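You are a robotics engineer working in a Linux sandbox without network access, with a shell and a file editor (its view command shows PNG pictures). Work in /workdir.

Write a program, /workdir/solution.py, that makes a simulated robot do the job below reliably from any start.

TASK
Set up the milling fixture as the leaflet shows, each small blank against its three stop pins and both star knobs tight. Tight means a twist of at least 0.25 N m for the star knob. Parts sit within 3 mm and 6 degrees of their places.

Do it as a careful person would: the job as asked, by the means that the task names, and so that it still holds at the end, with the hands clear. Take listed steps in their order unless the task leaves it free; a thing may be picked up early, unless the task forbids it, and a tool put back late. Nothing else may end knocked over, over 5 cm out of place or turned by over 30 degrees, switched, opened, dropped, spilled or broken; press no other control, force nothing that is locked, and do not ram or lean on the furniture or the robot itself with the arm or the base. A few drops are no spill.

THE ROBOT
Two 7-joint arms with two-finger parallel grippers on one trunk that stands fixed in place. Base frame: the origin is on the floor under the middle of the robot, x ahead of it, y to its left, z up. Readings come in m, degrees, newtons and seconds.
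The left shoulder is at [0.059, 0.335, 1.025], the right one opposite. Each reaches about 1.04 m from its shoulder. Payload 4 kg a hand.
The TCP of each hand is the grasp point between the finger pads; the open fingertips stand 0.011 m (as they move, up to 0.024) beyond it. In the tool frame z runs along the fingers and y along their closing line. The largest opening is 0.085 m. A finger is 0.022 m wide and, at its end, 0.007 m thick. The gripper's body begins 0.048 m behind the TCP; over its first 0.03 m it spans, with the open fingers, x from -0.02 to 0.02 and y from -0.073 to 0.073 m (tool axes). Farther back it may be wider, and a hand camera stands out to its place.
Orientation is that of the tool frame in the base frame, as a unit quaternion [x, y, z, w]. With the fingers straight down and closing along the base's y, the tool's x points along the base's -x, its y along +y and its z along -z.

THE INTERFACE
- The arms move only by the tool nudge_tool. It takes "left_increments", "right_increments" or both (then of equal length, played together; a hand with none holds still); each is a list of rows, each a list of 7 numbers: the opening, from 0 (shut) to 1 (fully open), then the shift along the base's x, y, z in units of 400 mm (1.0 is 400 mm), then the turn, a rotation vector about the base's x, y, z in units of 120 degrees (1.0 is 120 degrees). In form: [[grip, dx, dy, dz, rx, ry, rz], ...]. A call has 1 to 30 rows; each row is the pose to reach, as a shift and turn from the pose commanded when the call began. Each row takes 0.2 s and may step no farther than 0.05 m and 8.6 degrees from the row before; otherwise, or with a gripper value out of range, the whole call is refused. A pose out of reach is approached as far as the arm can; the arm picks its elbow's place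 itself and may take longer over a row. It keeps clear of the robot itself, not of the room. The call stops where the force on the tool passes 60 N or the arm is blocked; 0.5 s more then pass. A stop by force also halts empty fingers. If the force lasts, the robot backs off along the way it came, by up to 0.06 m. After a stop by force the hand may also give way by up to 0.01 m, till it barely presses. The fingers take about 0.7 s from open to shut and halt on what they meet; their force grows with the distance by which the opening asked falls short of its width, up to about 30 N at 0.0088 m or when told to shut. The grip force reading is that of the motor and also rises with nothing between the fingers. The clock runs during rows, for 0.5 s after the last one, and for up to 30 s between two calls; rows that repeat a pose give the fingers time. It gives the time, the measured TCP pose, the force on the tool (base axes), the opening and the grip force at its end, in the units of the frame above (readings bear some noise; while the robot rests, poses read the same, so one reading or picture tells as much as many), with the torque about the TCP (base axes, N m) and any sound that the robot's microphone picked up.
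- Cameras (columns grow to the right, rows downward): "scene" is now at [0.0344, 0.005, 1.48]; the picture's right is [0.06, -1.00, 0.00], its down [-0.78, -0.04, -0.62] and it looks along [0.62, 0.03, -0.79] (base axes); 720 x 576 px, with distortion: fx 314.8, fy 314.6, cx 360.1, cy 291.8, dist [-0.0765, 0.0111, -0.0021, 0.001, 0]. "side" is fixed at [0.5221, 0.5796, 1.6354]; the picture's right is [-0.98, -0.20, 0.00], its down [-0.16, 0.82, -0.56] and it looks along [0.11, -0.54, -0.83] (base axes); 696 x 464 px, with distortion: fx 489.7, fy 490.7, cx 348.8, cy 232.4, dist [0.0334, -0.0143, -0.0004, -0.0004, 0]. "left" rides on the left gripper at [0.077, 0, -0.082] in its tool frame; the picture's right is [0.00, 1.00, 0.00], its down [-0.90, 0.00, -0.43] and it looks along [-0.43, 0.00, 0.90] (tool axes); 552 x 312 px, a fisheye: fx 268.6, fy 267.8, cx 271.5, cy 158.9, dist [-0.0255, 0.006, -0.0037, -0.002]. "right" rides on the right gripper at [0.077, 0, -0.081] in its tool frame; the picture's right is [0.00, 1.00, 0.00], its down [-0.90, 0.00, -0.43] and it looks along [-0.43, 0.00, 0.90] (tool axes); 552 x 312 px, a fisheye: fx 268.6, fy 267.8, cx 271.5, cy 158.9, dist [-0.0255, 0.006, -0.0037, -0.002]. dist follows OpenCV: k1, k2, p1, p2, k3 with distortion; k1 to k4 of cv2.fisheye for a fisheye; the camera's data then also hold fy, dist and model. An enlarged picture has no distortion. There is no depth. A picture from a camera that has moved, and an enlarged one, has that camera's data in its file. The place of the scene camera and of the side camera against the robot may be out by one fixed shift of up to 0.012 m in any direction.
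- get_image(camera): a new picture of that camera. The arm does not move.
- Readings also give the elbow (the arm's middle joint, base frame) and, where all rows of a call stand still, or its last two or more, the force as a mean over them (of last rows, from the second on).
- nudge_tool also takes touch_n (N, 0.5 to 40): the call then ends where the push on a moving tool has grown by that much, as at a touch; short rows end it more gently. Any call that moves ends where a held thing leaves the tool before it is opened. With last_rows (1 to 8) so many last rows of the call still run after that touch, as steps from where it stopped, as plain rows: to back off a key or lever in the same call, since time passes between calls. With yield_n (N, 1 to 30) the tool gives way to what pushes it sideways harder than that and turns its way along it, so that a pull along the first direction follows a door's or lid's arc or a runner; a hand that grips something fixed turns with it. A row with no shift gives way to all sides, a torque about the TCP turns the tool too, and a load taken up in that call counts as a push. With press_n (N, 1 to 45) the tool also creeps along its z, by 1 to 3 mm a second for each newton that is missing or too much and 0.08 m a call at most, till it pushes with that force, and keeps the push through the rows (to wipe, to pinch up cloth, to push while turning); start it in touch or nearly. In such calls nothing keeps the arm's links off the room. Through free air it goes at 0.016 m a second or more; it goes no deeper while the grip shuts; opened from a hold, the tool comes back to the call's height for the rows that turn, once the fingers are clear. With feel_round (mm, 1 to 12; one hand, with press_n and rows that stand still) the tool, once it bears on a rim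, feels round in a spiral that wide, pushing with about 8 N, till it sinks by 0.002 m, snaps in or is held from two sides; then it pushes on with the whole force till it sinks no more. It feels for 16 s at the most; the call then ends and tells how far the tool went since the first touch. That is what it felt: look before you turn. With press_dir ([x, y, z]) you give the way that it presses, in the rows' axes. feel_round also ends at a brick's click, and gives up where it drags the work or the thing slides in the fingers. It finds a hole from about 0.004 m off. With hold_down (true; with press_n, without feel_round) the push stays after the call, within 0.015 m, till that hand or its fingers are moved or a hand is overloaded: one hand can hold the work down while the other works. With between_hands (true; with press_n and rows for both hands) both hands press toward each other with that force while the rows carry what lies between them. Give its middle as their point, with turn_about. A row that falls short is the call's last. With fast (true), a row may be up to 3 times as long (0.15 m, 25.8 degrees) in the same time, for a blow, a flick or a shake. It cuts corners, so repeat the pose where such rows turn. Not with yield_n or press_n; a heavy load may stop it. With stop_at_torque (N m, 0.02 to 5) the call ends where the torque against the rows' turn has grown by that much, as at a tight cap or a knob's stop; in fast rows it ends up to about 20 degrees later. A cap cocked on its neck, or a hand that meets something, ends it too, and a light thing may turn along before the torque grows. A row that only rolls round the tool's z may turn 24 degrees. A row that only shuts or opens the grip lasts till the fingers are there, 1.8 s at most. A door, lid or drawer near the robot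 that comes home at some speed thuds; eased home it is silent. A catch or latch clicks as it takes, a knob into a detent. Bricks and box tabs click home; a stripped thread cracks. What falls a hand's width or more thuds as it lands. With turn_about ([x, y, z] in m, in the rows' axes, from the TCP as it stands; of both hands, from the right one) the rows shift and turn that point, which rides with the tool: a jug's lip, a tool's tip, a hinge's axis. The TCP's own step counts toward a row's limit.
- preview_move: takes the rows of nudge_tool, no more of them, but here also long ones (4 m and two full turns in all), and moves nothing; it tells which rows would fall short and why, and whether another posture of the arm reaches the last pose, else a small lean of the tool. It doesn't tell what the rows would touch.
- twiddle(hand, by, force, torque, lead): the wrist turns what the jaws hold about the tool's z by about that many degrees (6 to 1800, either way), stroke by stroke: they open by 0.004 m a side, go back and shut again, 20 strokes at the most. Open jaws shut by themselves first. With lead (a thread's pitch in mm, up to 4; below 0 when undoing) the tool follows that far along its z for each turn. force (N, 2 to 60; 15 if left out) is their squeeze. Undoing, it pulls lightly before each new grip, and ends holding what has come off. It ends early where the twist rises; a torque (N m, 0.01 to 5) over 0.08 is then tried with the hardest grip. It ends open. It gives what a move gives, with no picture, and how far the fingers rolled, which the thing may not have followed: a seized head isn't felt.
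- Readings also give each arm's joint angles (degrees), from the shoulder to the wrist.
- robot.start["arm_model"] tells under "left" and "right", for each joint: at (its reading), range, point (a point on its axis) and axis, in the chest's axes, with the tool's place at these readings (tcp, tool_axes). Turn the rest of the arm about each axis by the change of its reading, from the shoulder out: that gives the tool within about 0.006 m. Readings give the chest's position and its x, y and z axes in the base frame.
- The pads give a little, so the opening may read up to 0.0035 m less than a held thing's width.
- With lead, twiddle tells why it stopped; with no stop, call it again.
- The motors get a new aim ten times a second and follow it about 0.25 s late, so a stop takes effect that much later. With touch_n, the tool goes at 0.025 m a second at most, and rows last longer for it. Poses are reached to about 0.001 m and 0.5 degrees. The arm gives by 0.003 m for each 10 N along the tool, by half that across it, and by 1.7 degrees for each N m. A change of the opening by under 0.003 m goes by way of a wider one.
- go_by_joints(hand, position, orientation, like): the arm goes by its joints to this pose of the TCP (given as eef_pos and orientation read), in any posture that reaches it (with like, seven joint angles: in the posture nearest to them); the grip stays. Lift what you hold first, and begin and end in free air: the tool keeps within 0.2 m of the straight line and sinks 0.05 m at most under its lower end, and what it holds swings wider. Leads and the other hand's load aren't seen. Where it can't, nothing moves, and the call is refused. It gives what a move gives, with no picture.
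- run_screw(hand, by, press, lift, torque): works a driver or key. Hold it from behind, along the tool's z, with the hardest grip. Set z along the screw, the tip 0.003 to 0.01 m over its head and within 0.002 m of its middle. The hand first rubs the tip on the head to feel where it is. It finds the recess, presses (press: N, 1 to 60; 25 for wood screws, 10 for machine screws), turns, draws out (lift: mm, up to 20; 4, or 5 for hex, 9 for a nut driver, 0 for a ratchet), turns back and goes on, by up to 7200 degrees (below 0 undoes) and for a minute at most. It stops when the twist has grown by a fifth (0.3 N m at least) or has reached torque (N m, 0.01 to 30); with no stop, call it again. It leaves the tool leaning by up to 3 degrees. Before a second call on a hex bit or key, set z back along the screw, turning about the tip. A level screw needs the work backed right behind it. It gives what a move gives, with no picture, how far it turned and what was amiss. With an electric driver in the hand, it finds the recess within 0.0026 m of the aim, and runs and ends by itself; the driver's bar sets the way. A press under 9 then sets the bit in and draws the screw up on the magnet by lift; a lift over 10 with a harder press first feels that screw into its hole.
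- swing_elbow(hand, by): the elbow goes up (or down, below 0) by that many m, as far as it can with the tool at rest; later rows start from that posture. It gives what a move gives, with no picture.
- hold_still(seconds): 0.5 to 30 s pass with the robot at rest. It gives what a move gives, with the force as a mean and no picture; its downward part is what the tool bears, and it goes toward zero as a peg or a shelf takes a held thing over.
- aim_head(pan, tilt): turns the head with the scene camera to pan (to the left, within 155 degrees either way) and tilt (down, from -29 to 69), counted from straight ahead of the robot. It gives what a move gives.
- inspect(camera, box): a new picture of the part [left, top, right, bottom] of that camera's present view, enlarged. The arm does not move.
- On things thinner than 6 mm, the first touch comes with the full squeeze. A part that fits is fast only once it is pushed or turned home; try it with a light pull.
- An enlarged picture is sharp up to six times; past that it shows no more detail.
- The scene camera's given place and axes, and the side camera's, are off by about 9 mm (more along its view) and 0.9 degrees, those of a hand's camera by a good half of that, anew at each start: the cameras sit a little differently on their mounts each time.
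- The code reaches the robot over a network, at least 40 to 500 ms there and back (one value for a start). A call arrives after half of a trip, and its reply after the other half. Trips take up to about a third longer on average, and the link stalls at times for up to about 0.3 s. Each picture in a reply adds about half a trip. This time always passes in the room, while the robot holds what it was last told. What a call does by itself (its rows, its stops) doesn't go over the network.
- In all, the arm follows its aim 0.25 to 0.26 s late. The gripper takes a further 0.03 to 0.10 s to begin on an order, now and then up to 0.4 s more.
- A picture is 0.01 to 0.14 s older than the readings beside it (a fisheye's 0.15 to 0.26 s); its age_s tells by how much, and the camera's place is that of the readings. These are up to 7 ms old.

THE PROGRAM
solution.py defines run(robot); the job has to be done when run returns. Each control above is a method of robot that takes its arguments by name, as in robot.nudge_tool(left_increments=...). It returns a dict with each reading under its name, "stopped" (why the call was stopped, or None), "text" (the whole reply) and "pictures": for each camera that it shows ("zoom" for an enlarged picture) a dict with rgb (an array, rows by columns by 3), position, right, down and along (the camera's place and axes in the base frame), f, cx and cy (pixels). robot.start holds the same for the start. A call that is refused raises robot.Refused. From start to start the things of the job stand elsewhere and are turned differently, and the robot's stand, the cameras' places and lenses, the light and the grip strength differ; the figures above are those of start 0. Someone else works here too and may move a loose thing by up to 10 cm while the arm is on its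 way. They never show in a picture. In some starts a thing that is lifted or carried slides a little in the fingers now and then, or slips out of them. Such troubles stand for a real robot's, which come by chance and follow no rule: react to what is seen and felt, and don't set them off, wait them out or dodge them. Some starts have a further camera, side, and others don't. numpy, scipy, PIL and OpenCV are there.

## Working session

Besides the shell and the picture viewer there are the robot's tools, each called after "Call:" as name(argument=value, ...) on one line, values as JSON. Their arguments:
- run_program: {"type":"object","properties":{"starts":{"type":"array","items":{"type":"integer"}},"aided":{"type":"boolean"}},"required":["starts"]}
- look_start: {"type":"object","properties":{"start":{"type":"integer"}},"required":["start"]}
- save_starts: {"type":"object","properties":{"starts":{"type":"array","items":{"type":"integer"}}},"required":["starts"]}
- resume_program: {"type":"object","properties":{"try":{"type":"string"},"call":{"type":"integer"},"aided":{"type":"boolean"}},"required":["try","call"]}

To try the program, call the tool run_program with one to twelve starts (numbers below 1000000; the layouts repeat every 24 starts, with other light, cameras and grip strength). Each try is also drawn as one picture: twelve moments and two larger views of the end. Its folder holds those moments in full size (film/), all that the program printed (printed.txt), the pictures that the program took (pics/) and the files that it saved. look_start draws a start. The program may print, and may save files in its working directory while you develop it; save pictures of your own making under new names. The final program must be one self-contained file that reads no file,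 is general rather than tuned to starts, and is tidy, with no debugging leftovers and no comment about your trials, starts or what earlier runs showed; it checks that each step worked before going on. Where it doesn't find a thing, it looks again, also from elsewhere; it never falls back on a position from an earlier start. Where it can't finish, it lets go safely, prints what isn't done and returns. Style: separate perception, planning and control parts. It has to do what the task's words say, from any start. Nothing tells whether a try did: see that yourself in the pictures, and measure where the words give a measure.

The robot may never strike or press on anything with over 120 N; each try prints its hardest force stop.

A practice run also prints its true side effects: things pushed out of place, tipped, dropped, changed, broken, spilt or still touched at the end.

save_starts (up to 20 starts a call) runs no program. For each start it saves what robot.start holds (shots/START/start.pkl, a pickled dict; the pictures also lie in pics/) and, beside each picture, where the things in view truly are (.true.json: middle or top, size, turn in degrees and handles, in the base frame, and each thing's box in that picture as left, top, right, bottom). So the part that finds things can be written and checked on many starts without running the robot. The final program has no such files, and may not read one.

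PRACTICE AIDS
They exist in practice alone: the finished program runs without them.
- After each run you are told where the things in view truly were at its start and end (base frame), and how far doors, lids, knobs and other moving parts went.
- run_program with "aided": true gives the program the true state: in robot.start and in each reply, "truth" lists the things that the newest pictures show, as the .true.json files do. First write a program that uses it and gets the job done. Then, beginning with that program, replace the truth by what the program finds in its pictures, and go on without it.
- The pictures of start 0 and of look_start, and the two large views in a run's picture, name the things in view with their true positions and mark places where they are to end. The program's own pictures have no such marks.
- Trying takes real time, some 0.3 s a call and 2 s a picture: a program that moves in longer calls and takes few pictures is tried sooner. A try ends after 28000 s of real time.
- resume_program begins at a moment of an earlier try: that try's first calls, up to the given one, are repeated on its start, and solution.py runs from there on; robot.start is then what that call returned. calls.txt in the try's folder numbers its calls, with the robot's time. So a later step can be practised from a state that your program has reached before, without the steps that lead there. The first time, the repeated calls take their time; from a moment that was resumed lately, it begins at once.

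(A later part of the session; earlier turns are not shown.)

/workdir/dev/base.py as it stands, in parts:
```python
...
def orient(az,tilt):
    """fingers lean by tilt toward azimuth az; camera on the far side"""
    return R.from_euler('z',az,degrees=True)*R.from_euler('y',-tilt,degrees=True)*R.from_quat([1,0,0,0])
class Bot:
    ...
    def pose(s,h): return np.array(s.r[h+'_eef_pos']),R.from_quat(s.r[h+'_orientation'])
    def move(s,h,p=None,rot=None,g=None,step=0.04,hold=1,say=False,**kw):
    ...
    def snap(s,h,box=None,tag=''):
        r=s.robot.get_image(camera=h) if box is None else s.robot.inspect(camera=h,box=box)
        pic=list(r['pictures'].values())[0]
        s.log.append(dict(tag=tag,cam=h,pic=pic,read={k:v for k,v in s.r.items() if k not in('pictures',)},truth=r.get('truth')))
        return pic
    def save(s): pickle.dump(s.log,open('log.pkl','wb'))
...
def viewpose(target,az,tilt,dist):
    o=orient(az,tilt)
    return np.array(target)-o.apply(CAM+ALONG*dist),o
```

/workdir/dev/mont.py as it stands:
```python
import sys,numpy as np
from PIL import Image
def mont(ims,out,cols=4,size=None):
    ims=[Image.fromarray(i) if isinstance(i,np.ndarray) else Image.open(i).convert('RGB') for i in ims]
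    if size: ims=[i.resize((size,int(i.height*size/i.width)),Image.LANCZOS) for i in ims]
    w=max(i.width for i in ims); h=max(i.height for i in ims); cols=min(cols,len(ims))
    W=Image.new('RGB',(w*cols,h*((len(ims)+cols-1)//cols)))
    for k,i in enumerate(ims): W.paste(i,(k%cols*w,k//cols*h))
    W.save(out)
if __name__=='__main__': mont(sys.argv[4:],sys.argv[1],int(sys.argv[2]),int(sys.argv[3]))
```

View /tmp/m0.png

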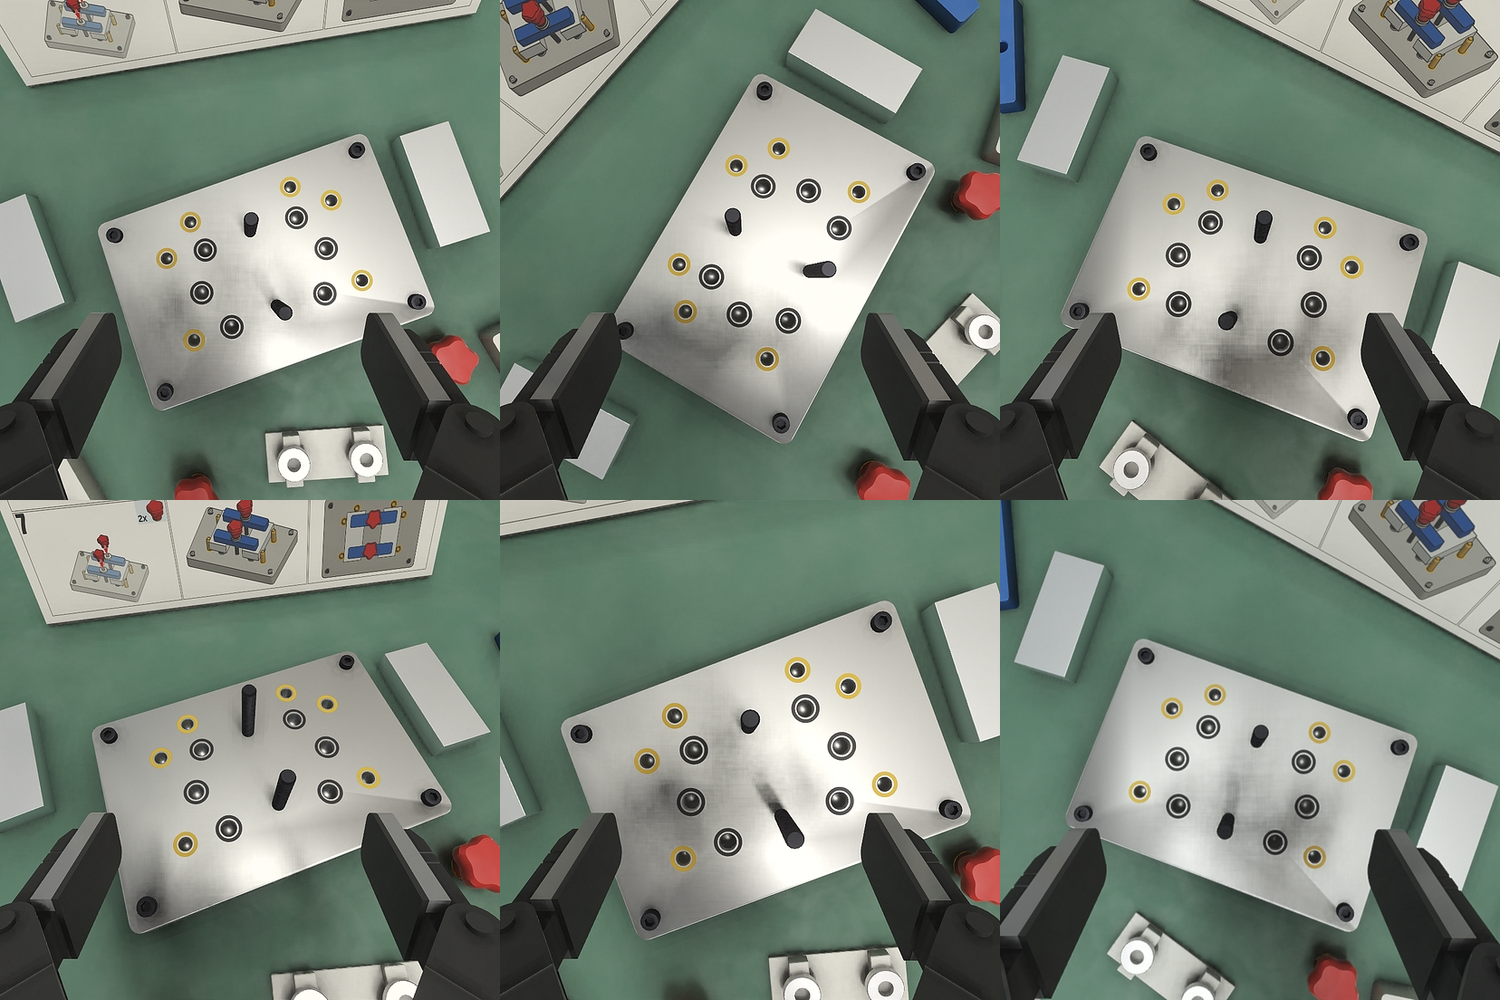

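View /tmp/m1.png

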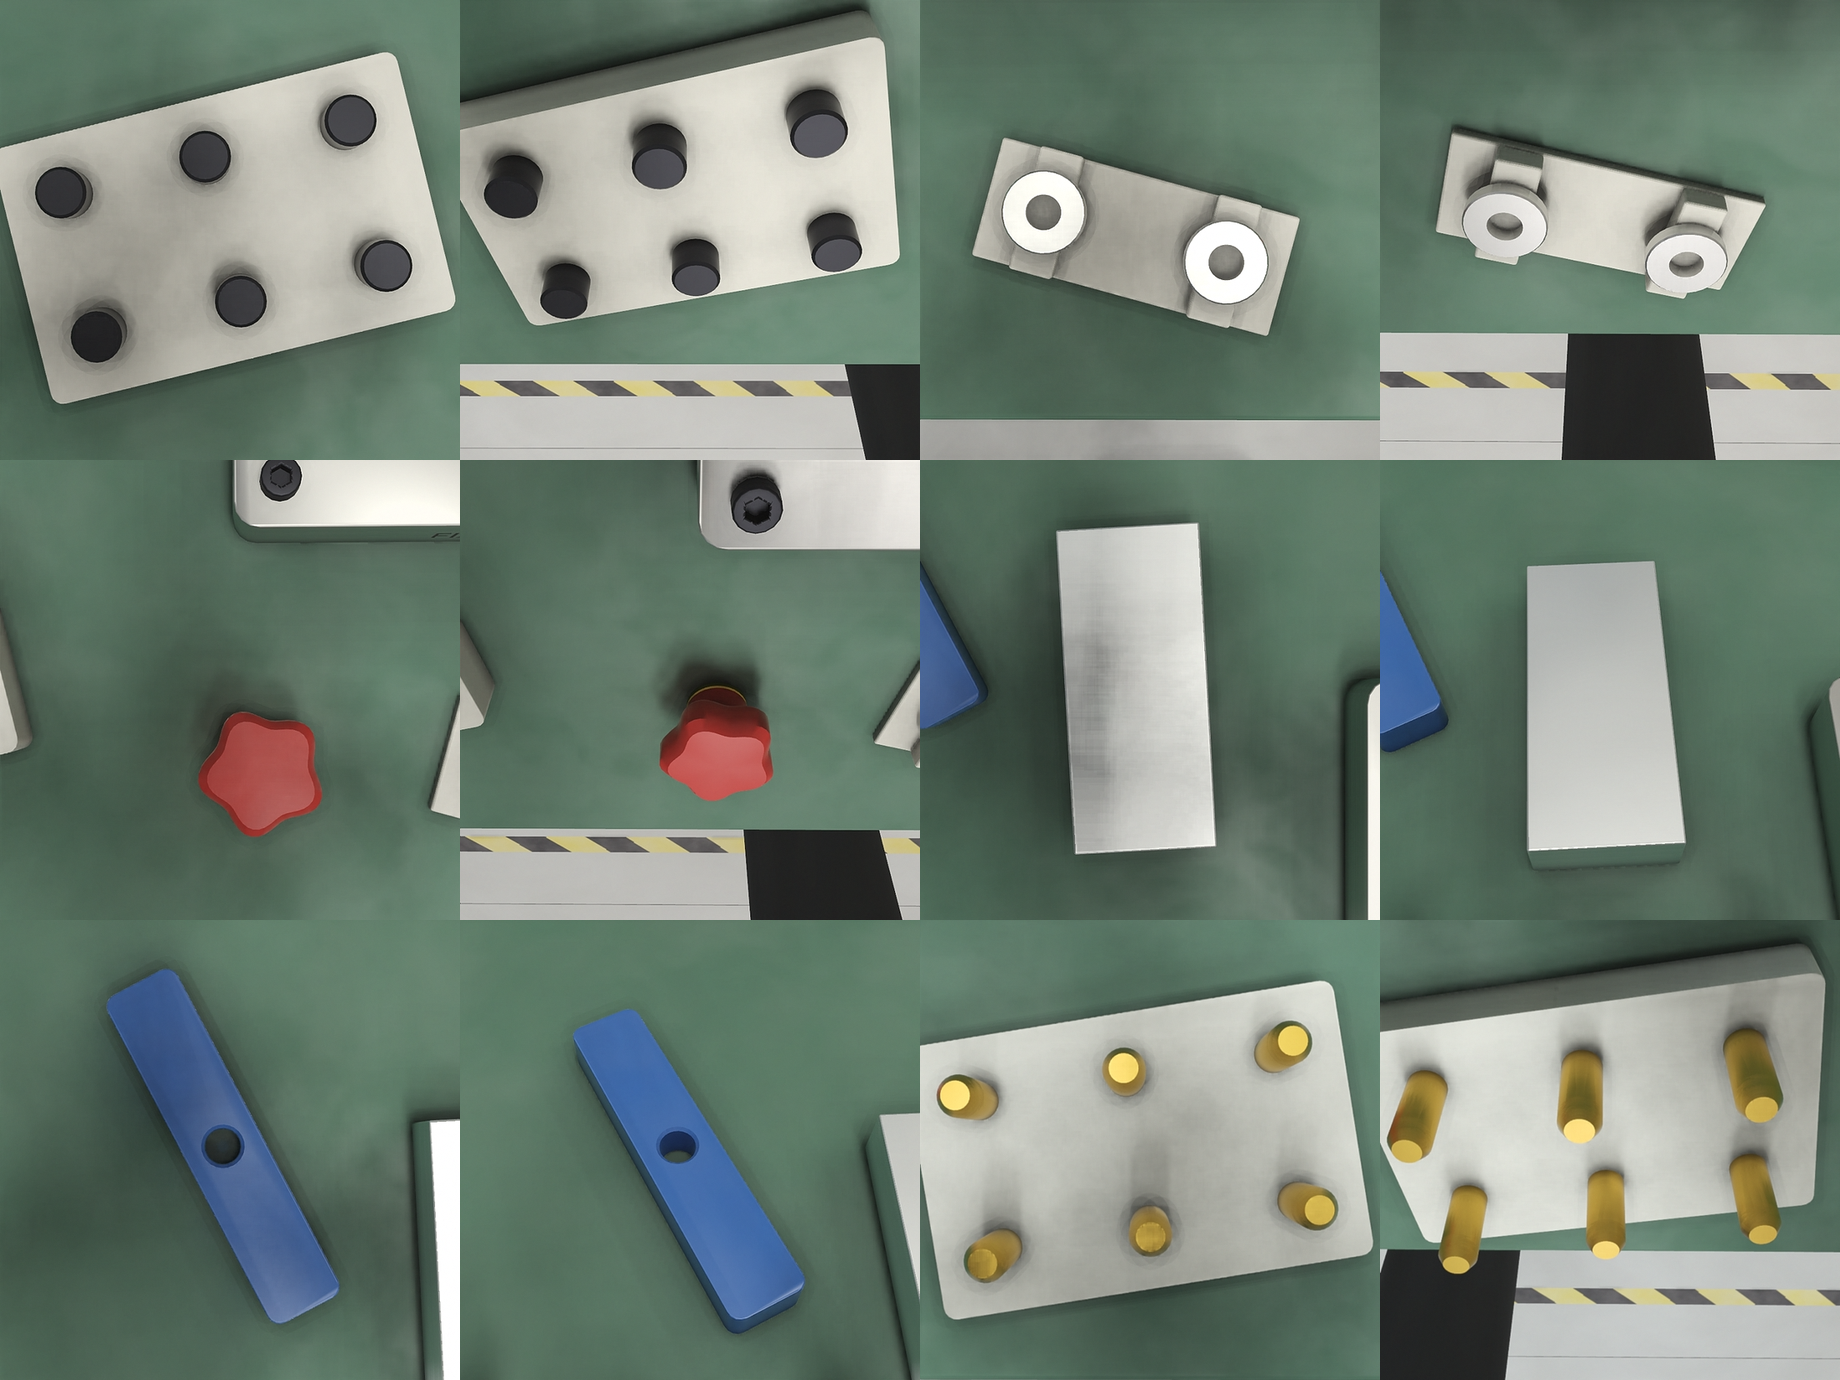

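```bash
cd /workdir; cat > dev/cal0.py <<'E'
import pickle,sys,numpy as np,cv2
from scipy.spatial.transform import Rotation as R
from scipy.optimize import least_squares
from scipy.ndimage import map_coordinates
np.set_printoptions(precision=2,suppress=True,linewidth=160)
L=pickle.load(open('runs/003_start0/log.pkl','rb'))
V=[l for l in L if l['tag']=='plate']
def cam(p,c=np.zeros(6)):
    M=R.from_matrix(np.stack([p['right'],p['down'],p['along']],1))
    return p['position']+M.apply(c[:3]),(M*R.from_rotvec(c[3:6])).as_matrix()
def proj(p,X,c=np.zeros(6)):
    o,M=cam(p,c); Q=(X-o)@M
    return Q[...,:2]/Q[...,2:]*p['f']+[p['cx'],p['cy']]
def back(p,uv,z,c=np.zeros(6)):
    o,M=cam(p,c); d=np.c_[(np.atleast_2d(uv)-[p['cx'],p['cy']])/p['f'],np.ones(len(np.atleast_2d(uv)))]@M.T
    return o+d*((z-o[2])/d[:,2:])
if __name__=='__main__':
    uv=np.array([[190,221],[166,258],[194,340],[290,187],[331,200],[361,280],[205,250],[202,293],[231,327],[296,217],[326,248],[324,293]])*552/500
    X=back(V[0]['pic'],uv,0.765)
    C={'left':np.zeros(6),'right':np.zeros(6)}
    a=np.linspace(0,2*np.pi,48,endpoint=False); D=np.c_[np.cos(a),np.sin(a),0*a]
    for it in range(3):
        obs=[]
        for v in V:
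            p=v['pic']; im=p['rgb'].astype('f4'); yel=(im[...,0]+im[...,1])/2-im[...,2]; g=im.mean(2)
            c=C[v['cam']]; off=np.zeros(3)
            if it==0:
                n,lab,st,cen=cv2.connectedComponentsWithStats((yel>50).astype('u1')); cen=cen[(st[:,4]>80)&(st[:,4]<1500)]
                W=back(p,cen,X[0,2]); off=np.median([W[np.argmin(np.linalg.norm(W-x,axis=1))]-x for x in X[:6]],0)
            o=[];rr=[]
            for k,x in enumerate(X):
                x=x+off
                for j in range(4):
                    r=np.arange(0.006 if k<6 else 0.0075,0.013,0.0001)
                    q=proj(p,x+r[None,:,None]*D[:,None],c)
                    s=map_coordinates(yel if k<6 else -g,[q[...,1],q[...,0]],order=1)
                    d=-(s[:,6:]-s[:,:-6]); e=r[3:-3][d.argmax(1)]
                    f=least_squares(lambda t:(D[:,:2]@t[:2]+t[2]-e*1000),[0,0,9],loss='cauchy',f_scale=0.3).x
                    x=x+[f[0]/1000,f[1]/1000,0]
                o.append(proj(p,x,c)); rr.append(f[2])
            obs.append(np.array(o))
        def res(t):
            Xs=np.c_[t[:24].reshape(12,2),np.full(12,t[24])]
            return np.concatenate([(proj(v['pic'],Xs,t[25:31] if v['cam']=='left' else t[31:37])-o).ravel() for v,o in zip(V,obs)])
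        f=least_squares(res,np.r_[X[:,:2].ravel(),X[0,2],C['left'],C['right']],loss='soft_l1',f_scale=0.3,x_scale=0.001)
        t=f.x; X=np.c_[t[:24].reshape(12,2),np.full(12,t[24])]; C={'left':t[25:31],'right':t[31:37]}
        r=res(t).reshape(len(V),12,2); print('rms',r.std(),'per view mean',r.mean(1).ravel(),'within',(r-r.mean(1,keepdims=True)).std()); print(np.array(rr))
    sd=np.sqrt(np.diag(np.linalg.inv(f.jac.T@f.jac)))*r.std()
    print(X*1000); print({k:(c[:3]*1000,np.degrees(c[3:])) for k,c in C.items()}); print(sd[22:]*1000)
    pickle.dump((X,C),open('/tmp/cal0.pkl','wb'))
    for v in V:
        h=v['cam']; Rt=R.from_quat(v['read'][h+'_orientation']); o,M=cam(v['pic'])
        print(Rt.inv().apply(o-v['read'][h+'_eef_pos'])*1000,(Rt.inv()*R.from_matrix(M)).as_rotvec(degrees=True),v['pic']['f'],v['pic']['cx'],v['pic']['cy'])
E
python3 dev/cal0.py
```

```text
rms 0.4290228106173674 per view mean [ 0.06 -0.2  -0.17  0.63 -0.1  -0.2   0.23  0.15  0.02 -0.06 -0.32  0.39 -0.29  0.18  0.1  -0.78  0.42  0.02 -0.06  0.13] within 0.30700769993146354
[8.78 8.78 8.76 8.8  8.81 8.75 9.96 9.88 9.85 9.93 9.97 9.87]
rms 0.30267595058659175 per view mean [ 0.07 -0.21 -0.18  0.62 -0.12 -0.17  0.23  0.14  0.03 -0.06 -0.34  0.41 -0.05 -0.1   0.1  -0.77  0.4   0.03 -0.06  0.13] within 0.0889797211009976
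[8.4  8.4  8.4  8.4  8.41 8.36 9.49 9.46 9.44 9.52 9.53 9.43]
rms 0.30270178601210174 per view mean [ 0.07 -0.21 -0.18  0.62 -0.12 -0.17  0.22  0.14  0.03 -0.06 -0.34  0.41 -0.05 -0.1   0.1  -0.77  0.4   0.03 -0.06  0.13] within 0.08859071792938275
[8.4  8.4  8.41 8.4  8.41 8.36 9.49 9.46 9.44 9.52 9.53 9.44]
[[780.27  83.79 765.32]
 [757.7  111.39 765.32]
 [687.77 109.93 765.32]
 [782.25  -4.01 765.32]
 [760.88 -32.44 765.32]
 [690.8  -33.93 765.32]
 [754.35  79.26 765.32]
 [722.09  92.53 765.32]
 [688.46  77.9  765.32]
 [756.12  -0.47 765.32]
 [724.38 -15.14 765.32]
 [690.13  -1.86 765.32]]
{'left': (array([ 0.85,  0.26, -0.16]), array([ 0.03, -0.59, -1.04])), 'right': (array([ 1.61, -1.89,  9.56]), array([-0.17, -0.16, -1.35]))}
[0.5  0.6  0.17 0.44 0.48 1.17 1.86 1.65 9.2  0.47 0.48 1.12 1.95 1.88 9.17]
[ 77.46   0.6  -82.27] [-19.95 -19.92  88.25] 372.4 264.9 275.6
[ 78.     0.6  -81.78] [-20.01 -20.02  88.31] 372.4 264.9 275.6
[ 77.     0.99 -82.48] [-19.99 -19.92  88.35] 372.4 264.9 275.6
[ 77.84   0.78 -81.83] [-19.96 -19.86  88.32] 372.4 264.9 275.6
[ 77.36   0.97 -82.29] [-19.99 -19.99  88.34] 372.4 264.9 275.6
[ 77.68   0.4  -81.88] [-19.97 -20.    88.39] 372.4 264.9 275.6
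[ 77.2    0.3  -82.04] [-20.02 -19.98  88.33] 372.4 264.9 275.6
[ 77.3   -0.02 -81.49] [-20.08 -19.9   88.37] 372.4 264.9 275.6
[ 77.71   0.19 -81.34] [-20.03 -20.07  88.26] 372.4 264.9 275.6
[ 77.43   0.39 -81.41] [-20.03 -20.09  88.37] 372.4 264.9 275.6
```

```bash
cd /workdir; cat dev/base.py > solution.py; cat >> solution.py <<'E'
def run(robot):
    b=Bot(robot)
    b.move('left',[0.48,0.34,1.0],orient(-90,0)); b.move('left',[0.55,0.36,1.0],orient(0,20))
    b.move('right',[0.48,-0.3,1.0],orient(90,0)); b.move('right',[0.55,-0.33,1.0],orient(0,20))
    full=[126,9,426,309]; mid=[196,79,356,239]
    P=np.array([0.73,0.04,0.765])
    rng=np.random.default_rng(0)
    for h,s in (('left',-1),('right',1)):
        for k,(az,tilt,d,ox,oy) in enumerate(((20,30,0.22,0,0),(80,30,0.22,0,0),(-40,35,0.23,0,0),(20,55,0.24,0,0),(0,25,0.24,0,0.07),(0,25,0.24,0,-0.07),(20,8,0.24,-0.08,0),(20,30,0.19,0,0),(50,45,0.22,0,0),(-15,45,0.22,0,0),(20,30,0.30,0.05,0))):
            b.move(h,*viewpose(P+[ox,oy,0],s*az,tilt,d),hold=1)
            if k<2:
                b.snap(h,full,'early')
            for j in range(3 if k<3 else 1):
                b.r=robot.hold_still(seconds=0.5 if k<3 else 1.0); print('   ',b.r['t'],b.r[h+'_eef_pos'],b.r[h+'_orientation'],b.r.get(h+'_mean force'))
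            print('   cam',b.snap(h,full,'plate')['position'])
        for k in range(6):
            b.move(h,b.pose(h)[0]+[0.0004*(1 if k<3 else -1),0,0],hold=3)
        b.move(h,[0.55,-s*0.36,1.0],orient(0,20))
    b.save()
    print('.'*1500)
E
```

```text
(no output)
```

Call:
run_program(starts=[0], aided=true)

```text
start 0: the program ran to its end; ended at 136 s after 100 calls; force stops 0; side effects: none; picture: runs/004_start0/film.png
truly, at the start (base frame, m): rest button middle [0.57, 0.342, 0.759], turned -76.0 degrees; rest button middle [0.581, 0.297, 0.759], turned -76.0 degrees; rest button middle [0.592, 0.253, 0.759], turned -76.0 degrees; rest button middle [0.614, 0.353, 0.759], turned -76.0 degrees; rest button middle [0.625, 0.308, 0.759], turned -76.0 degrees; rest button middle [0.636, 0.264, 0.759], turned -76.0 degrees; stop pin middle [0.548, -0.147, 0.767], turned -81.0 degrees; stop pin middle [0.555, -0.193, 0.767], turned -81.0 degrees; stop pin middle [0.563, -0.238, 0.767], turned -81.0 degrees; stop pin middle [0.594, -0.14, 0.767], turned -81.0 degrees; stop pin middle [0.601, -0.185, 0.767], turned -81.0 degrees; stop pin middle [0.608, -0.231, 0.767], turned -81.0 degrees; small blank middle [0.802, 0.229, 0.75], turned -87.0 degrees; bridge clamp middle [0.843, 0.314, 0.747], turned 28.0 degrees; thick washer middle [0.569, 0.07, 0.754], turned -105.0 degrees; small blank middle [0.742, -0.128, 0.75], turned -92.0 degrees
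truly, at the end (base frame, m): rest button middle [0.57, 0.342, 0.759], turned -76.0 degrees; rest button middle [0.581, 0.297, 0.759], turned -76.0 degrees; rest button middle [0.592, 0.253, 0.759], turned -76.0 degrees; rest button middle [0.614, 0.353, 0.759], turned -76.0 degrees; rest button middle [0.625, 0.308, 0.759], turned -76.0 degrees; rest button middle [0.636, 0.264, 0.759], turned -76.0 degrees; stop pin middle [0.548, -0.147, 0.767], turned -81.0 degrees; stop pin middle [0.555, -0.193, 0.767], turned -81.0 degrees; stop pin middle [0.563, -0.238, 0.767], turned -81.0 degrees; stop pin middle [0.594, -0.14, 0.767], turned -81.0 degrees; stop pin middle [0.601, -0.185, 0.767], turned -81.0 degrees; stop pin middle [0.608, -0.231, 0.767], turned -81.0 degrees; small blank middle [0.802, 0.229, 0.75], turned -87.0 degrees; bridge clamp middle [0.843, 0.314, 0.747], turned 28.0 degrees; thick washer middle [0.569, 0.07, 0.754], turned -105.0 degrees; small blank middle [0.742, -0.128, 0.75], turned -92.0 degrees
8, 44.1, -2.1] F [0.06, 0.19, 0.05] w 0.0851 0.0 None []
right t 127.6 p [0.7343 0.0237 0.9552] err [ 0.6 -0.7 -0.1] None q [37.8, 47.2, 18.4, 60.5, -12.9, 44.1, -1.9] F [-0.15, -0.05, 0.05] w 0.0851 0.0 None []
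right t 128.9 p [0.7343 0.0237 0.9545] err [-0.4  0.  -0.7] None q [37.8, 47.2, 18.4, 60.5, -12.9, 44.0, -1.9] F [-0.34, 0.09, -0.31] w 0.0851 0.0 None []
right t 130.3 p [0.7333 0.0235 0.9547] err [-0.6 -0.2  0.2] None q [37.9, 47.1, 18.4, 60.8, -12.8, 43.9, -2.0] F [0.22, -0.04, -0.09] w 0.0851 0.1 None []
right t 131.7 p [0.7334 0.0235 0.9545] err [ 0.5  0.  -0.2] None q [37.9, 47.1, 18.4, 60.8, -12.8, 43.9, -2.0] F [-0.3, -0.36, -0.17] w 0.0851 0.1 None []
right t 133.1 p [0.7334 0.0235 0.9545] err [0.4 0.  0. ] None q [37.9, 47.1, 18.4, 60.8, -12.8, 43.9, -2.0] F [0.33, -0.06, -0.01] w 0.0851 0.1 None []
right t 136.3 p [ 0.5501 -0.3603  0.9999] err [ 0.1 -0.3 -0.1] [ 0.23 -0.17  0.04] q [14.7, 14.7, 24.7, 103.2, -13.2, 44.0, 16.3] F [0.4, 0.4, -0.2] w 0.0851 0.0 None []
............................................................................................................................................................................................................................................................................................................................................................................................................................................................................................................................................................................................................................................................................................................................................................................................................................................................................................................................................................................................................................................................................................................................................................................................................................................................................................................................................................................................................................................................................................................................................................
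```

```bash
cd /workdir; head -48 runs/004_start0/printed.txt | sed 's/ q \[[^]]*\]//' | cut -c1-150; sed -i 's/003_start0/004_start0/; s/X=back(V\[0\].*/X=pickle.load(open("\/tmp\/cal0.pkl","rb"))[0]/' dev/cal0.py; python3 dev/cal0.py
```

```text
left t 3.2 p [0.4802 0.3399 1.0002] err [ 0.2 -0.1  0.2] [-0.08 -0.08  0.16] F [0.9, 0.9, -0.5] w 0.0853 0.1 None []
left t 6.3 p [0.5499 0.3603 0.9995] err [-0.1  0.3 -0.5] [-0.23  0.08 -0.04] F [0.2, -0.4, -0.4] w 0.0853 0.1 None []
right t 9.7 p [ 0.4802 -0.3013  1.0001] err [ 0.2 -1.3  0.1] [ 0.24 -0.08 -0.16] F [0.0, 0.1, 0.4] w 0.0851 0.0 None []
right t 12.9 p [ 0.5497 -0.3291  1.0001] err [-0.3  0.9  0.1] [-0.04  0.19  0.23] F [0.3, 0.0, 0.4] w 0.0851 0.0 None []
left t 15.6 p [0.6885 0.0549 0.8766] err [-0.8  0.1  1.3] [0.35 0.06 0.07] F [0.3, -0.8, -0.3] w 0.0853 0.2 None []
    16.8 [0.6885, 0.0552, 0.8768] [0.951, -0.168, 0.254, 0.043] [0.06, -0.11, 0.22]
    17.9 [0.6884, 0.0552, 0.8767] [0.951, -0.168, 0.254, 0.043] [-0.27, 0.15, -0.28]
    18.9 [0.6884, 0.0552, 0.8767] [0.951, -0.168, 0.254, 0.043] [-0.23, -0.15, 0.24]
   cam [0.7128 0.045  0.9866]
left t 21.5 p [0.7229 0.082  0.8744] err [ 0.4 -0.7 -0.9] [-0.06  0.38 -0.11] F [0.5, -0.1, 0.5] w 0.0853 0.0 None []
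    22.6 [0.7229, 0.082, 0.8747] [0.74, -0.62, 0.196, 0.169] [-0.18, 0.14, 0.09]
    23.7 [0.7229, 0.082, 0.8746] [0.74, -0.62, 0.196, 0.169] [-0.02, 0.06, 0.27]
    24.8 [0.7229, 0.082, 0.8746] [0.74, -0.62, 0.196, 0.169] [0.21, 0.0, -0.22]
   cam [0.7277 0.056  0.9849]
left t 28.9 p [0.689  0.0052 0.8808] err [ 0.7  0.2 -0.1] [ 0.47 -0.04  0.25] F [-1.0, 0.5, -1.2] w 0.0853 0.1 None []
    30.0 [0.6889, 0.0052, 0.8808] [0.895, 0.327, 0.284, -0.107] [-0.05, 0.08, -0.16]
    31.1 [0.6889, 0.0052, 0.8808] [0.895, 0.326, 0.284, -0.107] [0.38, 0.01, 0.02]
    32.2 [0.6889, 0.0052, 0.8808] [0.895, 0.326, 0.284, -0.107] [0.15, -0.1, 0.14]
   cam [0.7012 0.0141 0.9928]
left t 34.9 p [0.6398 0.0717 0.8645] err [-0.2 -1.   0.5] [-0.07  0.11 -0.04] F [0.6, -1.3, 0.0] w 0.0853 0.0 None []
    36.5 [0.6398, 0.0723, 0.8641] [0.874, -0.154, 0.453, 0.08] [0.03, -0.09, 0.23]
   cam [0.6191 0.0791 0.9749]
left t 38.7 p [0.6958 0.1096 0.8984] err [-0.8 -0.4 -0.2] [ 0.11 -0.07  0.02] F [1.1, -0.6, -0.5] w 0.0853 0.0 None []
    40.3 [0.6958, 0.1095, 0.8986] [0.976, -0.001, 0.217, -0.001] [-0.03, -0.21, 0.1]
   cam [0.731  0.1083 1.006 ]
left t 42.1 p [ 0.6966 -0.029   0.897 ] err [ 0.   1.  -1.6] [-0.22 -0.07 -0.05] F [0.6, 0.4, 0.3] w 0.0853 0.2 None []
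    43.7 [0.6968, -0.029, 0.8974] [0.976, -0.001, 0.217, 0.002] [-0.09, 0.17, -0.1]
   cam [ 0.7319 -0.0294  1.0048]
left t 45.4 p [0.6575 0.0376 0.9033] err [0.8 0.  0.7] [-0.2   0.11  0.  ] F [0.6, -0.3, -0.3] w 0.0853 0.0 None []
    47.0 [0.6574, 0.0375, 0.903] [0.982, -0.173, 0.067, 0.014] [0.02, -0.19, -0.09]
   cam [0.7187 0.0146 0.9953]
left t 48.8 p [0.6915 0.0535 0.8456] err [-0.  -0.5  0.2] [0.13 0.1  0.01] F [0.8, -0.4, -0.1] w 0.0853 0.1 None []
    50.3 [0.6916, 0.0533, 0.8455] [0.952, -0.168, 0.254, 0.044] [-0.05, -0.07, -0.02]
   cam [0.7158 0.0433 0.9554]
left t 52.2 p [0.6849 0.095  0.861 ] err [0.2 1.1 0.7] [-0.11 -0.17  0.33] F [-0.3, -0.5, 0.4] w 0.0853 0.1 None []
    53.8 [0.6848, 0.0947, 0.8607] [0.838, -0.387, 0.348, 0.161] [-0.06, 0.16, -0.18]
   cam [0.6824 0.0966 0.9738]
left t 56.6 p [0.6622 0.0221 0.8603] err [0.2 0.3 0. ] [-0.04 -0.07 -0.47] F [-0.4, 0.1, -0.1] w 0.0853 0.1 None []
    58.2 [0.6622, 0.0221, 0.8603] [0.916, 0.117, 0.38, -0.048] [-0.17, -0.19, 0.15]
   cam [0.659  0.0204 0.9733]
left t 60.0 p [0.732  0.0573 0.9548] err [-1.3  0.3 -0.2] [0.48 0.15 0.09] F [0.2, 0.4, -0.5] w 0.0853 0.0 None []
    61.6 [0.7318, 0.0571, 0.9547] [0.952, -0.167, 0.253, 0.042] [-0.02, -0.14, 0.06]
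   cam [0.7564 0.0467 1.0646]
left t 63.1 p [0.7329 0.0573 0.9546] err [ 0.7  0.2 -0.1] None F [0.02, -0.02, 0.15] w 0.0853 0.1 None []
left t 64.5 p [0.7329 0.0572 0.9547] err [-0.4 -0.1  0.1] None F [0.23, -0.2, 0.16] w 0.0853 0.1 None []
left t 65.9 p [0.7338 0.0572 0.9548] err [0.5 0.  0.1] None F [0.19, -0.24, -0.01] w 0.0853 0.1 None []
left t 67.3 p [0.7338 0.0572 0.9548] err [0.4 0.  0. ] None F [0.09, 0.26, -0.15] w 0.0853 0.1 None []
left t 68.7 p [0.7328 0.0569 0.9549] err [-0.6 -0.3  0.1] None F [-0.09, 0.12, 0.15] w 0.0853 0.0 None []
rms 0.4153604722134931 per view mean [-0.14 -0.13 -0.16  0.71  0.53 -0.37 -0.02  0.51  0.05 -0.22  0.1  -0.19 -0.2  -0.12 -0.25  0.08  0.25  0.56  0.24 -0.29 -0.11  0.13 -0.35  0.12 -1.05  0.04
  0.57 -0.34  0.09 -0.16  0.21  0.09 -0.35  0.23 -0.08  0.49 -0.05 -0.17 -0.08  0.48  0.68 -0.28 -0.09 -0.14] within 0.24203516913663406
[8.75 8.72 8.7  8.74 8.71 8.73 9.77 9.73 9.72 9.76 9.78 9.74]
rms 0.3424075745894916 per view mean [-0.14 -0.12 -0.15  0.73  0.53 -0.38 -0.03  0.5   0.06 -0.23  0.09 -0.19 -0.2  -0.12 -0.25  0.08  0.25  0.56  0.23 -0.28 -0.12  0.13 -0.35  0.12 -1.06  0.05
  0.57 -0.33  0.08 -0.16  0.21  0.09  0.05  0.05 -0.09  0.47 -0.04 -0.18 -0.08  0.48  0.67 -0.29 -0.1  -0.12] within 0.08614981507665588
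[8.47 8.47 8.45 8.46 8.44 8.48 9.46 9.45 9.44 9.46 9.48 9.45]
rms 0.3425049988142476 per view mean [-0.14 -0.12 -0.15  0.73  0.53 -0.38 -0.03  0.5   0.06 -0.22  0.09 -0.19 -0.21 -0.12 -0.25  0.08  0.25  0.56  0.24 -0.28 -0.12  0.13 -0.35  0.11 -1.05  0.05
  0.56 -0.33  0.08 -0.16  0.21  0.09  0.05  0.05 -0.09  0.47 -0.05 -0.17 -0.08  0.48  0.67 -0.29 -0.11 -0.12] within 0.08612210110371071
[8.47 8.47 8.45 8.46 8.44 8.48 9.46 9.45 9.44 9.46 9.47 9.45]
[[781.05  83.13 764.86]
 [759.09 111.25 764.86]
 [689.02 111.3  764.86]
 [781.03  -4.73 764.86]
 [759.05 -32.69 764.86]
 [688.95 -32.7  764.86]
 [754.99  79.15 764.86]
 [722.97  93.13 764.86]
 [689.02  79.18 764.86]
 [754.98  -0.63 764.86]
 [722.92 -14.62 764.86]
 [688.97  -0.63 764.86]]
{'left': (array([ 1.12,  0.72, -0.32]), array([ 0.1 , -0.68,  0.17])), 'right': (array([ 1.52, -2.08,  9.91]), array([-0.2 , -0.17, -0.08]))}
[0.08 0.08 0.1  0.18 0.2  0.13 0.82 0.7  0.48 0.15 0.19 0.13 0.82 0.64 0.44]
[ 77.65   0.86 -82.14] [-19.97 -19.99  88.31] 372.4 264.9 275.6
[ 78.06   0.56 -82.29] [-19.91 -19.93  88.34] 372.4 264.9 275.6
[ 77.14   0.41 -82.6 ] [-20.14 -20.03  88.27] 372.4 264.9 275.6
[ 77.99   0.72 -81.66] [-20.01 -19.88  88.31] 372.4 264.9 275.6
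[ 77.39   0.89 -82.37] [-20.05 -19.99  88.24] 372.4 264.9 275.6
[ 77.3    0.67 -82.41] [-20.01 -19.96  88.24] 372.4 264.9 275.6
[ 77.43   0.95 -82.49] [-20.02 -19.99  88.34] 372.4 264.9 275.6
[ 77.41   0.95 -82.28] [-19.91 -19.93  88.29] 372.4 264.9 275.6
[ 78.02   0.65 -81.94] [-19.93 -19.93  88.38] 372.4 264.9 275.6
[ 77.49   0.95 -82.32] [-20.02 -20.1   88.34] 372.4 264.9 275.6
[ 77.65   0.94 -82.23] [-20.02 -19.95  88.34] 372.4 264.9 275.6
[ 77.6    0.6  -81.77] [-20.06 -19.94  88.37] 372.4 264.9 275.6
[ 77.59   0.48 -81.69] [-20.06 -20.04  88.38] 372.4 264.9 275.6
[ 77.65  -0.1  -81.33] [-19.94 -19.95  88.34] 372.4 264.9 275.6
[ 77.51   0.41 -81.53] [-19.95 -20.05  88.33] 372.4 264.9 275.6
[ 77.61   0.32 -81.86] [-20.02 -19.9   88.36] 372.4 264.9 275.6
[ 77.74   0.22 -81.68] [-20.02 -19.91  88.35] 372.4 264.9 275.6
[ 77.56   0.18 -82.05] [-20.   -19.94  88.3 ] 372.4 264.9 275.6
[ 77.4    0.51 -81.81] [-20.02 -20.05  88.34] 372.4 264.9 275.6
[ 77.75   0.69 -81.36] [-19.89 -20.14  88.31] 372.4 264.9 275.6
[ 77.65  -0.14 -81.57] [-19.98 -19.95  88.25] 372.4 264.9 275.6
[ 77.56   0.15 -81.65] [-20.12 -20.    88.27] 372.4 264.9 275.6
```

```bash
cd /workdir; cat > dev/meas.py <<'E'
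import sys; sys.path.insert(0,'dev')
from cal0 import *
from mont import mont
X,C=pickle.load(open('/tmp/cal0.pkl','rb'))
L3=pickle.load(open('runs/003_start0/log.pkl','rb'))
def ring(r,z,n=48):
    a=np.linspace(0,2*np.pi,n,endpoint=False); return np.c_[r*np.cos(a),r*np.sin(a),np.full(n,z)]
def fit(views,model,t,feat,ranges=(12,6,3,2),maxedge=1e9,keep=None):
    t=np.array(t,float)
    for rg in ranges:
        S=[]
        for v in views:
            p=v['pic'];c=C[v['cam']]; M=model(t)/1000; q=proj(p,M,c); h=cv2.convexHull(q.astype('f4'),returnPoints=False)[:,0]; h2=np.roll(h,-1)
            ln=np.linalg.norm(q[h2]-q[h],axis=1); cs=np.r_[0,np.cumsum(ln)]; s=np.arange(0,cs[-1],2.0); k=np.searchsorted(cs,s,'right')-1; w=((s-cs[k])/ln[k])
            ok=ln[k]<maxedge; k=k[ok]; w=w[ok][:,None]
            a,b=h[k],h2[k]
            if keep is not None:
                ok=keep((M[a]*(1-w)+M[b]*w)*1000); a,b,w,k=a[ok],b[ok],w[ok],k[ok]
            e=(q[b]-q[a])/ln[k][:,None]; n=np.c_[e[:,1],-e[:,0]]; u=proj(p,M[a]*(1-w)+M[b]*w,c)
            r=np.arange(-rg-1,rg+1.01,0.25); g=u[:,None]+r[None,:,None]*n[:,None]
            f=map_coordinates(feat(p['rgb'].astype('f4')),[g[...,1],g[...,0]],order=1,mode='nearest'); d=f[:,:-8]-f[:,8:]
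            S.append((p,c,a,b,w,n,u+n*r[4:-4][d.argmax(1)][:,None]))
        def res(t):
            M=model(t)/1000
            return np.concatenate([((proj(p,M[a]*(1-w)+M[b]*w,c)-o)*n).sum(1) for p,c,a,b,w,n,o in S])
        t=least_squares(res,t,loss='cauchy',f_scale=rg/4).x
    print(t,'med',np.median(abs(res(t))))
    out=[]
    for p,c,a,b,w,n,o in S:
        M=model(t)/1000; u=proj(p,M[a]*(1-w)+M[b]*w,c); m=(u.max(0)+u.min(0))/2; sc=280/(np.ptp(u,axis=0).max()+20)
        im=cv2.warpAffine(p['rgb'],np.array([[sc,0,140-m[0]*sc],[0,sc,140-m[1]*sc]]),(280,280),flags=cv2.INTER_CUBIC)
        for x in (u-m)*sc+140: cv2.circle(im,tuple(np.round(x).astype(int)),1,(255,0,255),-1)
        out.append(im)
    return out
def rz(P,yaw): return R.from_euler('z',yaw,degrees=True).apply(P)
def rbox(l,w,r,z): 
    c=ring(r,z,32); return c+np.sign(np.round(c,6))*[l/2-r,w/2-r,0]
if __name__=='__main__':
    T=lambda n:[l for l in L3 if l['tag']==n]
    dark=lambda im:-np.log(im.mean(2)+20); green=lambda im:-(2*im[...,1]-im[...,0]-im[...,2])/(im.sum(2)+30)
    O=[]
    for x in (757,693): O+=fit(V,lambda t:np.r_[ring(t[2],765),ring(t[2],t[3])]+[t[0],t[1],0],[x,39,5,825],dark)[3:4]
    O+=fit(V,lambda t:rbox(t[2],t[3],8,765)+[t[0],t[1],0],[725,39,170,240],green)[:1]
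    O+=fit(V,lambda t:np.r_[ring(t[2],765),ring(t[2],t[3])]+[t[0],t[1],0],[798,-68,6,771],dark)[3:4]
    O+=fit(T('buttons'),lambda t:np.r_[ring(t[2],t[4]),ring(t[2],t[3])]+[t[0],t[1],0],[625,308,8,770,758],dark)
    O+=fit(T('pins'),lambda t:np.r_[ring(t[2],t[4]),ring(t[2],t[3]-5),ring(4.3,t[3])]+[t[0],t[1],0],[601,-185,6,787,758],lambda im:(im[...,0]+im[...,1]-2*im[...,2])/(im.sum(2)+30))
    O+=fit(T('buttons'),lambda t:rz(np.r_[rbox(t[3],t[4],5,740),rbox(t[3],t[4],5,t[5])],t[2])+[t[0],t[1],0],[603,303,14,86,132,758],green)[1:]
    O+=fit(T('pins'),lambda t:rz(np.r_[rbox(t[3],t[4],5,740),rbox(t[3],t[4],5,t[5])],t[2])+[t[0],t[1],0],[578,-189,9,86,132,758],green)[1:]
    O+=fit(T('washers'),lambda t:rz(np.r_[rbox(t[3],t[4],1,740),rbox(t[3],t[4],1,t[5])],t[2])+[t[0],t[1],0],[561,41,-15,40,100,744],green)
    for xy in ([569,70],[554,12]): O+=fit(T('washers'),lambda t:ring(t[2],t[3])+[t[0],t[1],0],[*xy,13,757],lambda im:im.mean(2))[1:]
    O+=fit(T('washers'),lambda t:ring(t[2],t[3])+[t[0],t[1],0],[569,70,5.5,757],lambda im:-im.mean(2),ranges=(5,3,2))[1:]
    blue=lambda im:(im[...,2]-im[...,1])/(im.sum(2)+30)
    O+=fit(T('clamp'),lambda t:rz(np.r_[rbox(t[3],t[4],4,740),rbox(t[3],t[4],4,t[5])],t[2])+[t[0],t[1],0],[843,314,28,112,24,754],blue)[1:]
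    O+=fit(T('blank'),lambda t:rz(rbox(t[3],t[4],.5,t[5]),t[2])+[t[0],t[1],0],[802,229,3,100,44,760],green)[1:]
    red=lambda im:(im[...,0]-im[...,1])/(im.sum(2)+30)
    def knob(t):
        a=np.linspace(0,2*np.pi,120,endpoint=False); r=t[3]-1.7+1.7*np.cos(5*a); s=np.c_[r*np.cos(a),r*np.sin(a),0*a]
        return rz(np.r_[s+[0,0,t[4]],s+[0,0,t[5]-4],s*0.85+[0,0,t[5]],ring(t[6],740)],t[2])+[t[0],t[1],0]
    k=T('knob'); w=back(k[0]['pic'],np.array([262,314])*552/460,0.77,C['left'])[0]*1000
    O+=fit(k,knob,[w[0],w[1],25,19,758,775,10],red,maxedge=8)
    O+=[cv2.resize(L3[25]['pic']['rgb'][60:260,500:700],(280,280)),cv2.resize(L3[25]['pic']['rgb'][100:380,180:460],(280,280)),cv2.resize(L3[26]['pic']['rgb'],(280,280))]
    mont(O,'/tmp/m0.png',5)
E
python3 dev/meas.py
```

```text
[757.05  39.32   4.82 822.35] med 0.25831686721156355
[693.14  39.32   4.82 822.46] med 0.2549236042515294
[724.96  39.23 159.5  239.16] med 0.2667165897609254
[790.88 -66.5    6.02 770.22] med 0.2633921811021346
[625.49 307.71   7.9  769.08 757.73] med 0.43939502244665524
[ 600.3  -186.24    5.8   786.56  757.74] med 0.3701133170402134
[602.89 301.99  13.88  86.51 135.55 757.58] med 0.26309325857369825
[ 577.92 -189.74    8.93   85.91  135.35  758.59] med 0.5044523839675236
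[560.92  40.96 -15.41  39.97  99.91 743.98] med 0.298642817396195
[568.67  68.93  12.47 757.41] med 0.23793753813019697
[553.29  13.03  12.48 757.5 ] med 0.23093523611336708
[568.68  68.94   5.47 757.5 ] med 0.18076761435729077
[843.44 313.6   27.77 111.39  24.14 753.9 ] med 0.27475714091201614
[801.77 228.57   2.94  99.72  43.93 760.25] med 0.24672742720417928
[570.71 151.13  25.72  19.35 762.12 770.91   7.05] med 0.24844184513199255
```

View /tmp/m0.png

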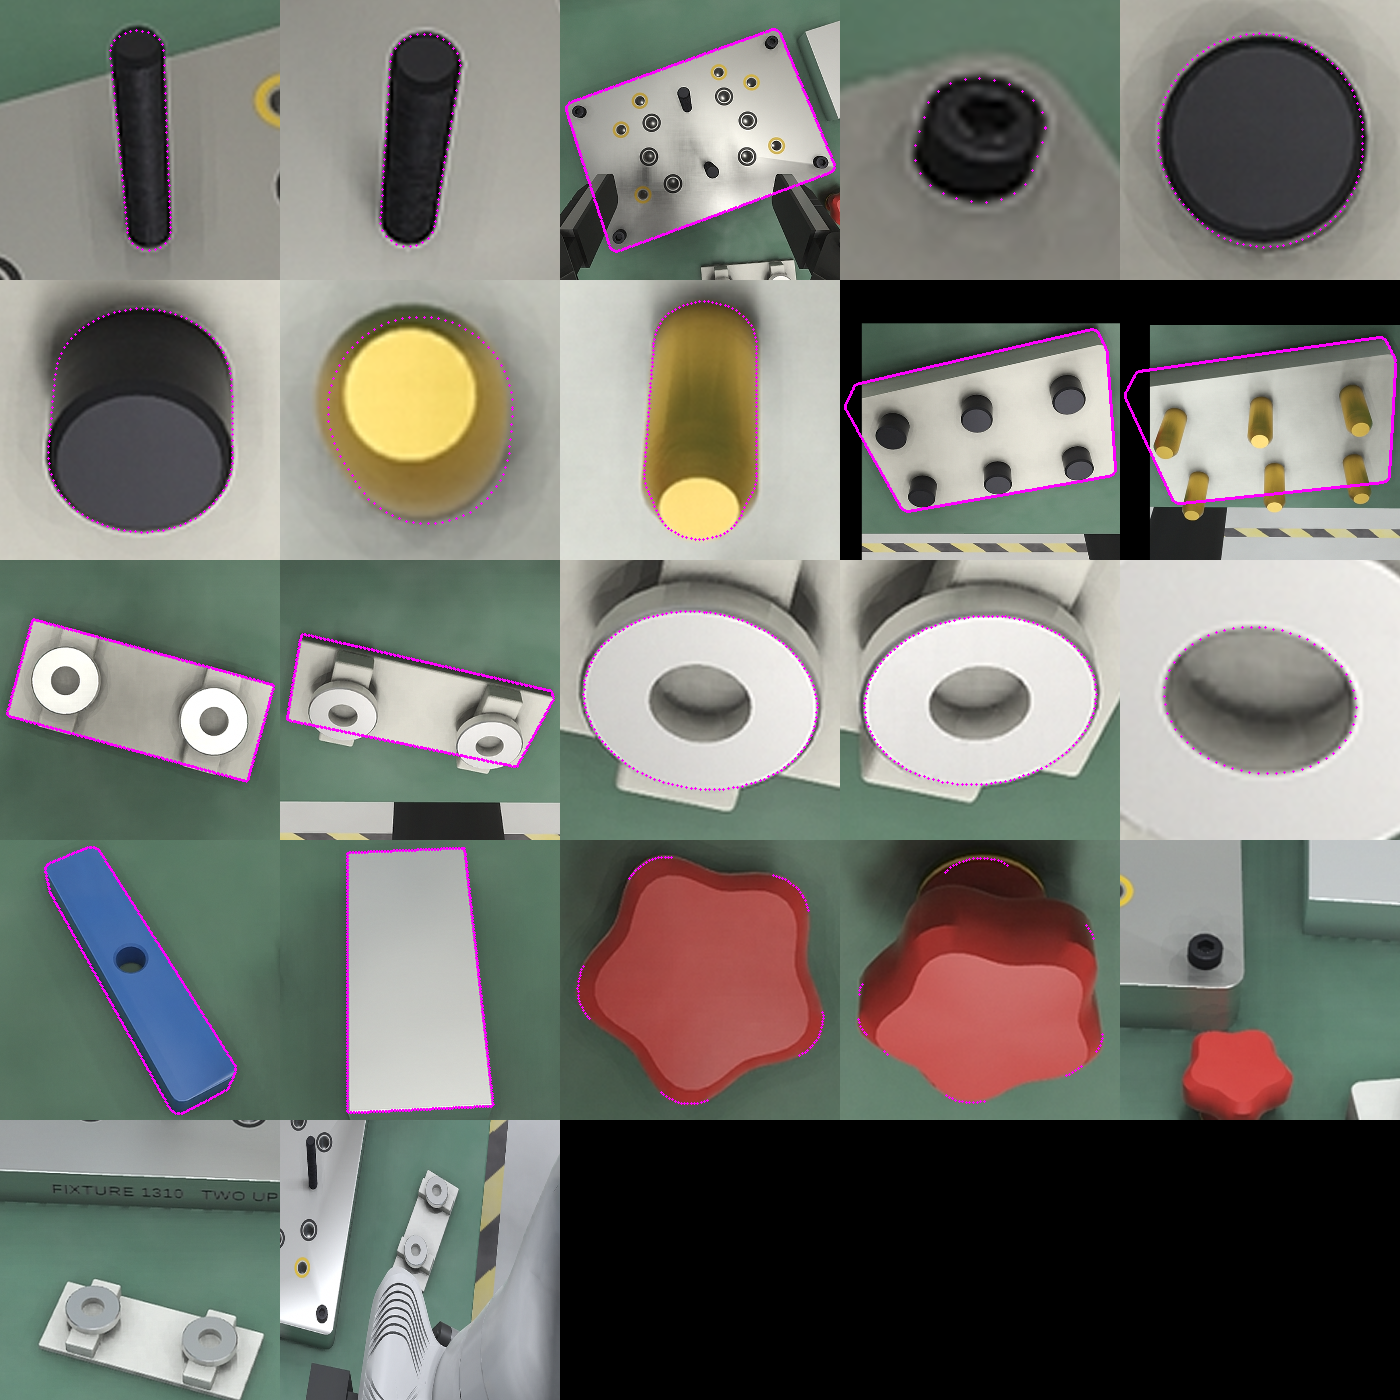

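```bash
cd /workdir; cat dev/base.py > solution.py; cat >> solution.py <<'E'
def run(robot):
    b=Bot(robot); h='left'
    b.move('left',[0.48,0.34,1.0],orient(-90,0)); b.move('left',[0.55,0.36,1.0],orient(0,20))
    b.move('right',[0.48,-0.3,1.0],orient(90,0)); b.move('right',[0.55,-0.33,1.0],orient(0,20))
    full=[126,9,426,309]; mid=[196,79,356,239]; tip=[202,130,342,270]
    P=np.array([0.73,0.04,0.765])
    b.move(h,*viewpose(P,0,25,0.2),hold=3); b.snap(h,full,'step')
    for k in range(20):
        b.move(h,b.pose(h)[0]+np.array([0.0002,0.0003,0])*(1 if k<10 else -1),hold=2); b.snap(h,full,'step')
    def at(pt,o): return np.array(pt)-o.apply([0,0,0.018])
    for h,src,dst,az,gz,top in (('left',[0.6255,0.3077],[0.755,-0.0007],-10,0.7680,0.758),('right',[0.6008,-0.1858],[0.781,0.0832],20,0.777,0.758)):
        print('---',h)
        o=orient(0,22)
        b.move(h,at([*src,0.89],o),o,g=0.4)
        b.move(h,at([*src,0.81],o),o,hold=2); b.snap(h,tip,'over')
        b.move(h,at([*src,gz],o),o,hold=2,step=0.01); b.snap(h,tip,'at')
        b.move(h,g=0,hold=2); b.snap(h,tip,'shut')
        b.move(h,b.pose(h)[0]+[0,0,0.006],step=0.003,hold=2)
        b.move(h,b.pose(h)[0]+[0,0,0.025],step=0.004,hold=2); b.snap(h,tip,'held')
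        b.move(h,at([*src,0.87],o),o)
        o=orient(az,22)
        b.move(h,at([*dst,0.87],o),o,hold=2); b.snap(h,tip,'held'); b.snap('side',[230,130,350,250])
        b.move(h,at([*dst,gz+0.007+0.016],o),o,step=0.015,hold=2)
        b.move(h,at([*dst,gz+0.007+0.014],o),o,hold=2); b.snap(h,tip,'above'); b.snap('side',[240,160,340,260])
        for k in range(8):
            b.move(h,b.pose(h)[0]-[0,0,0.002],hold=3)
            if abs(b.r[h+'_force'][2])>12: break
        b.snap(h,tip,'in')
        b.move(h,g=0.3,hold=2)
        b.move(h,b.pose(h)[0]+[0,0,0.08],step=0.015,hold=2); b.snap(h,tip,'left')
        b.move(h,[0.55,0.36 if h=='left' else -0.36,1.0],orient(0,20))
    b.save()
    print(' '*1500)
E
```

```text
(no output)
```

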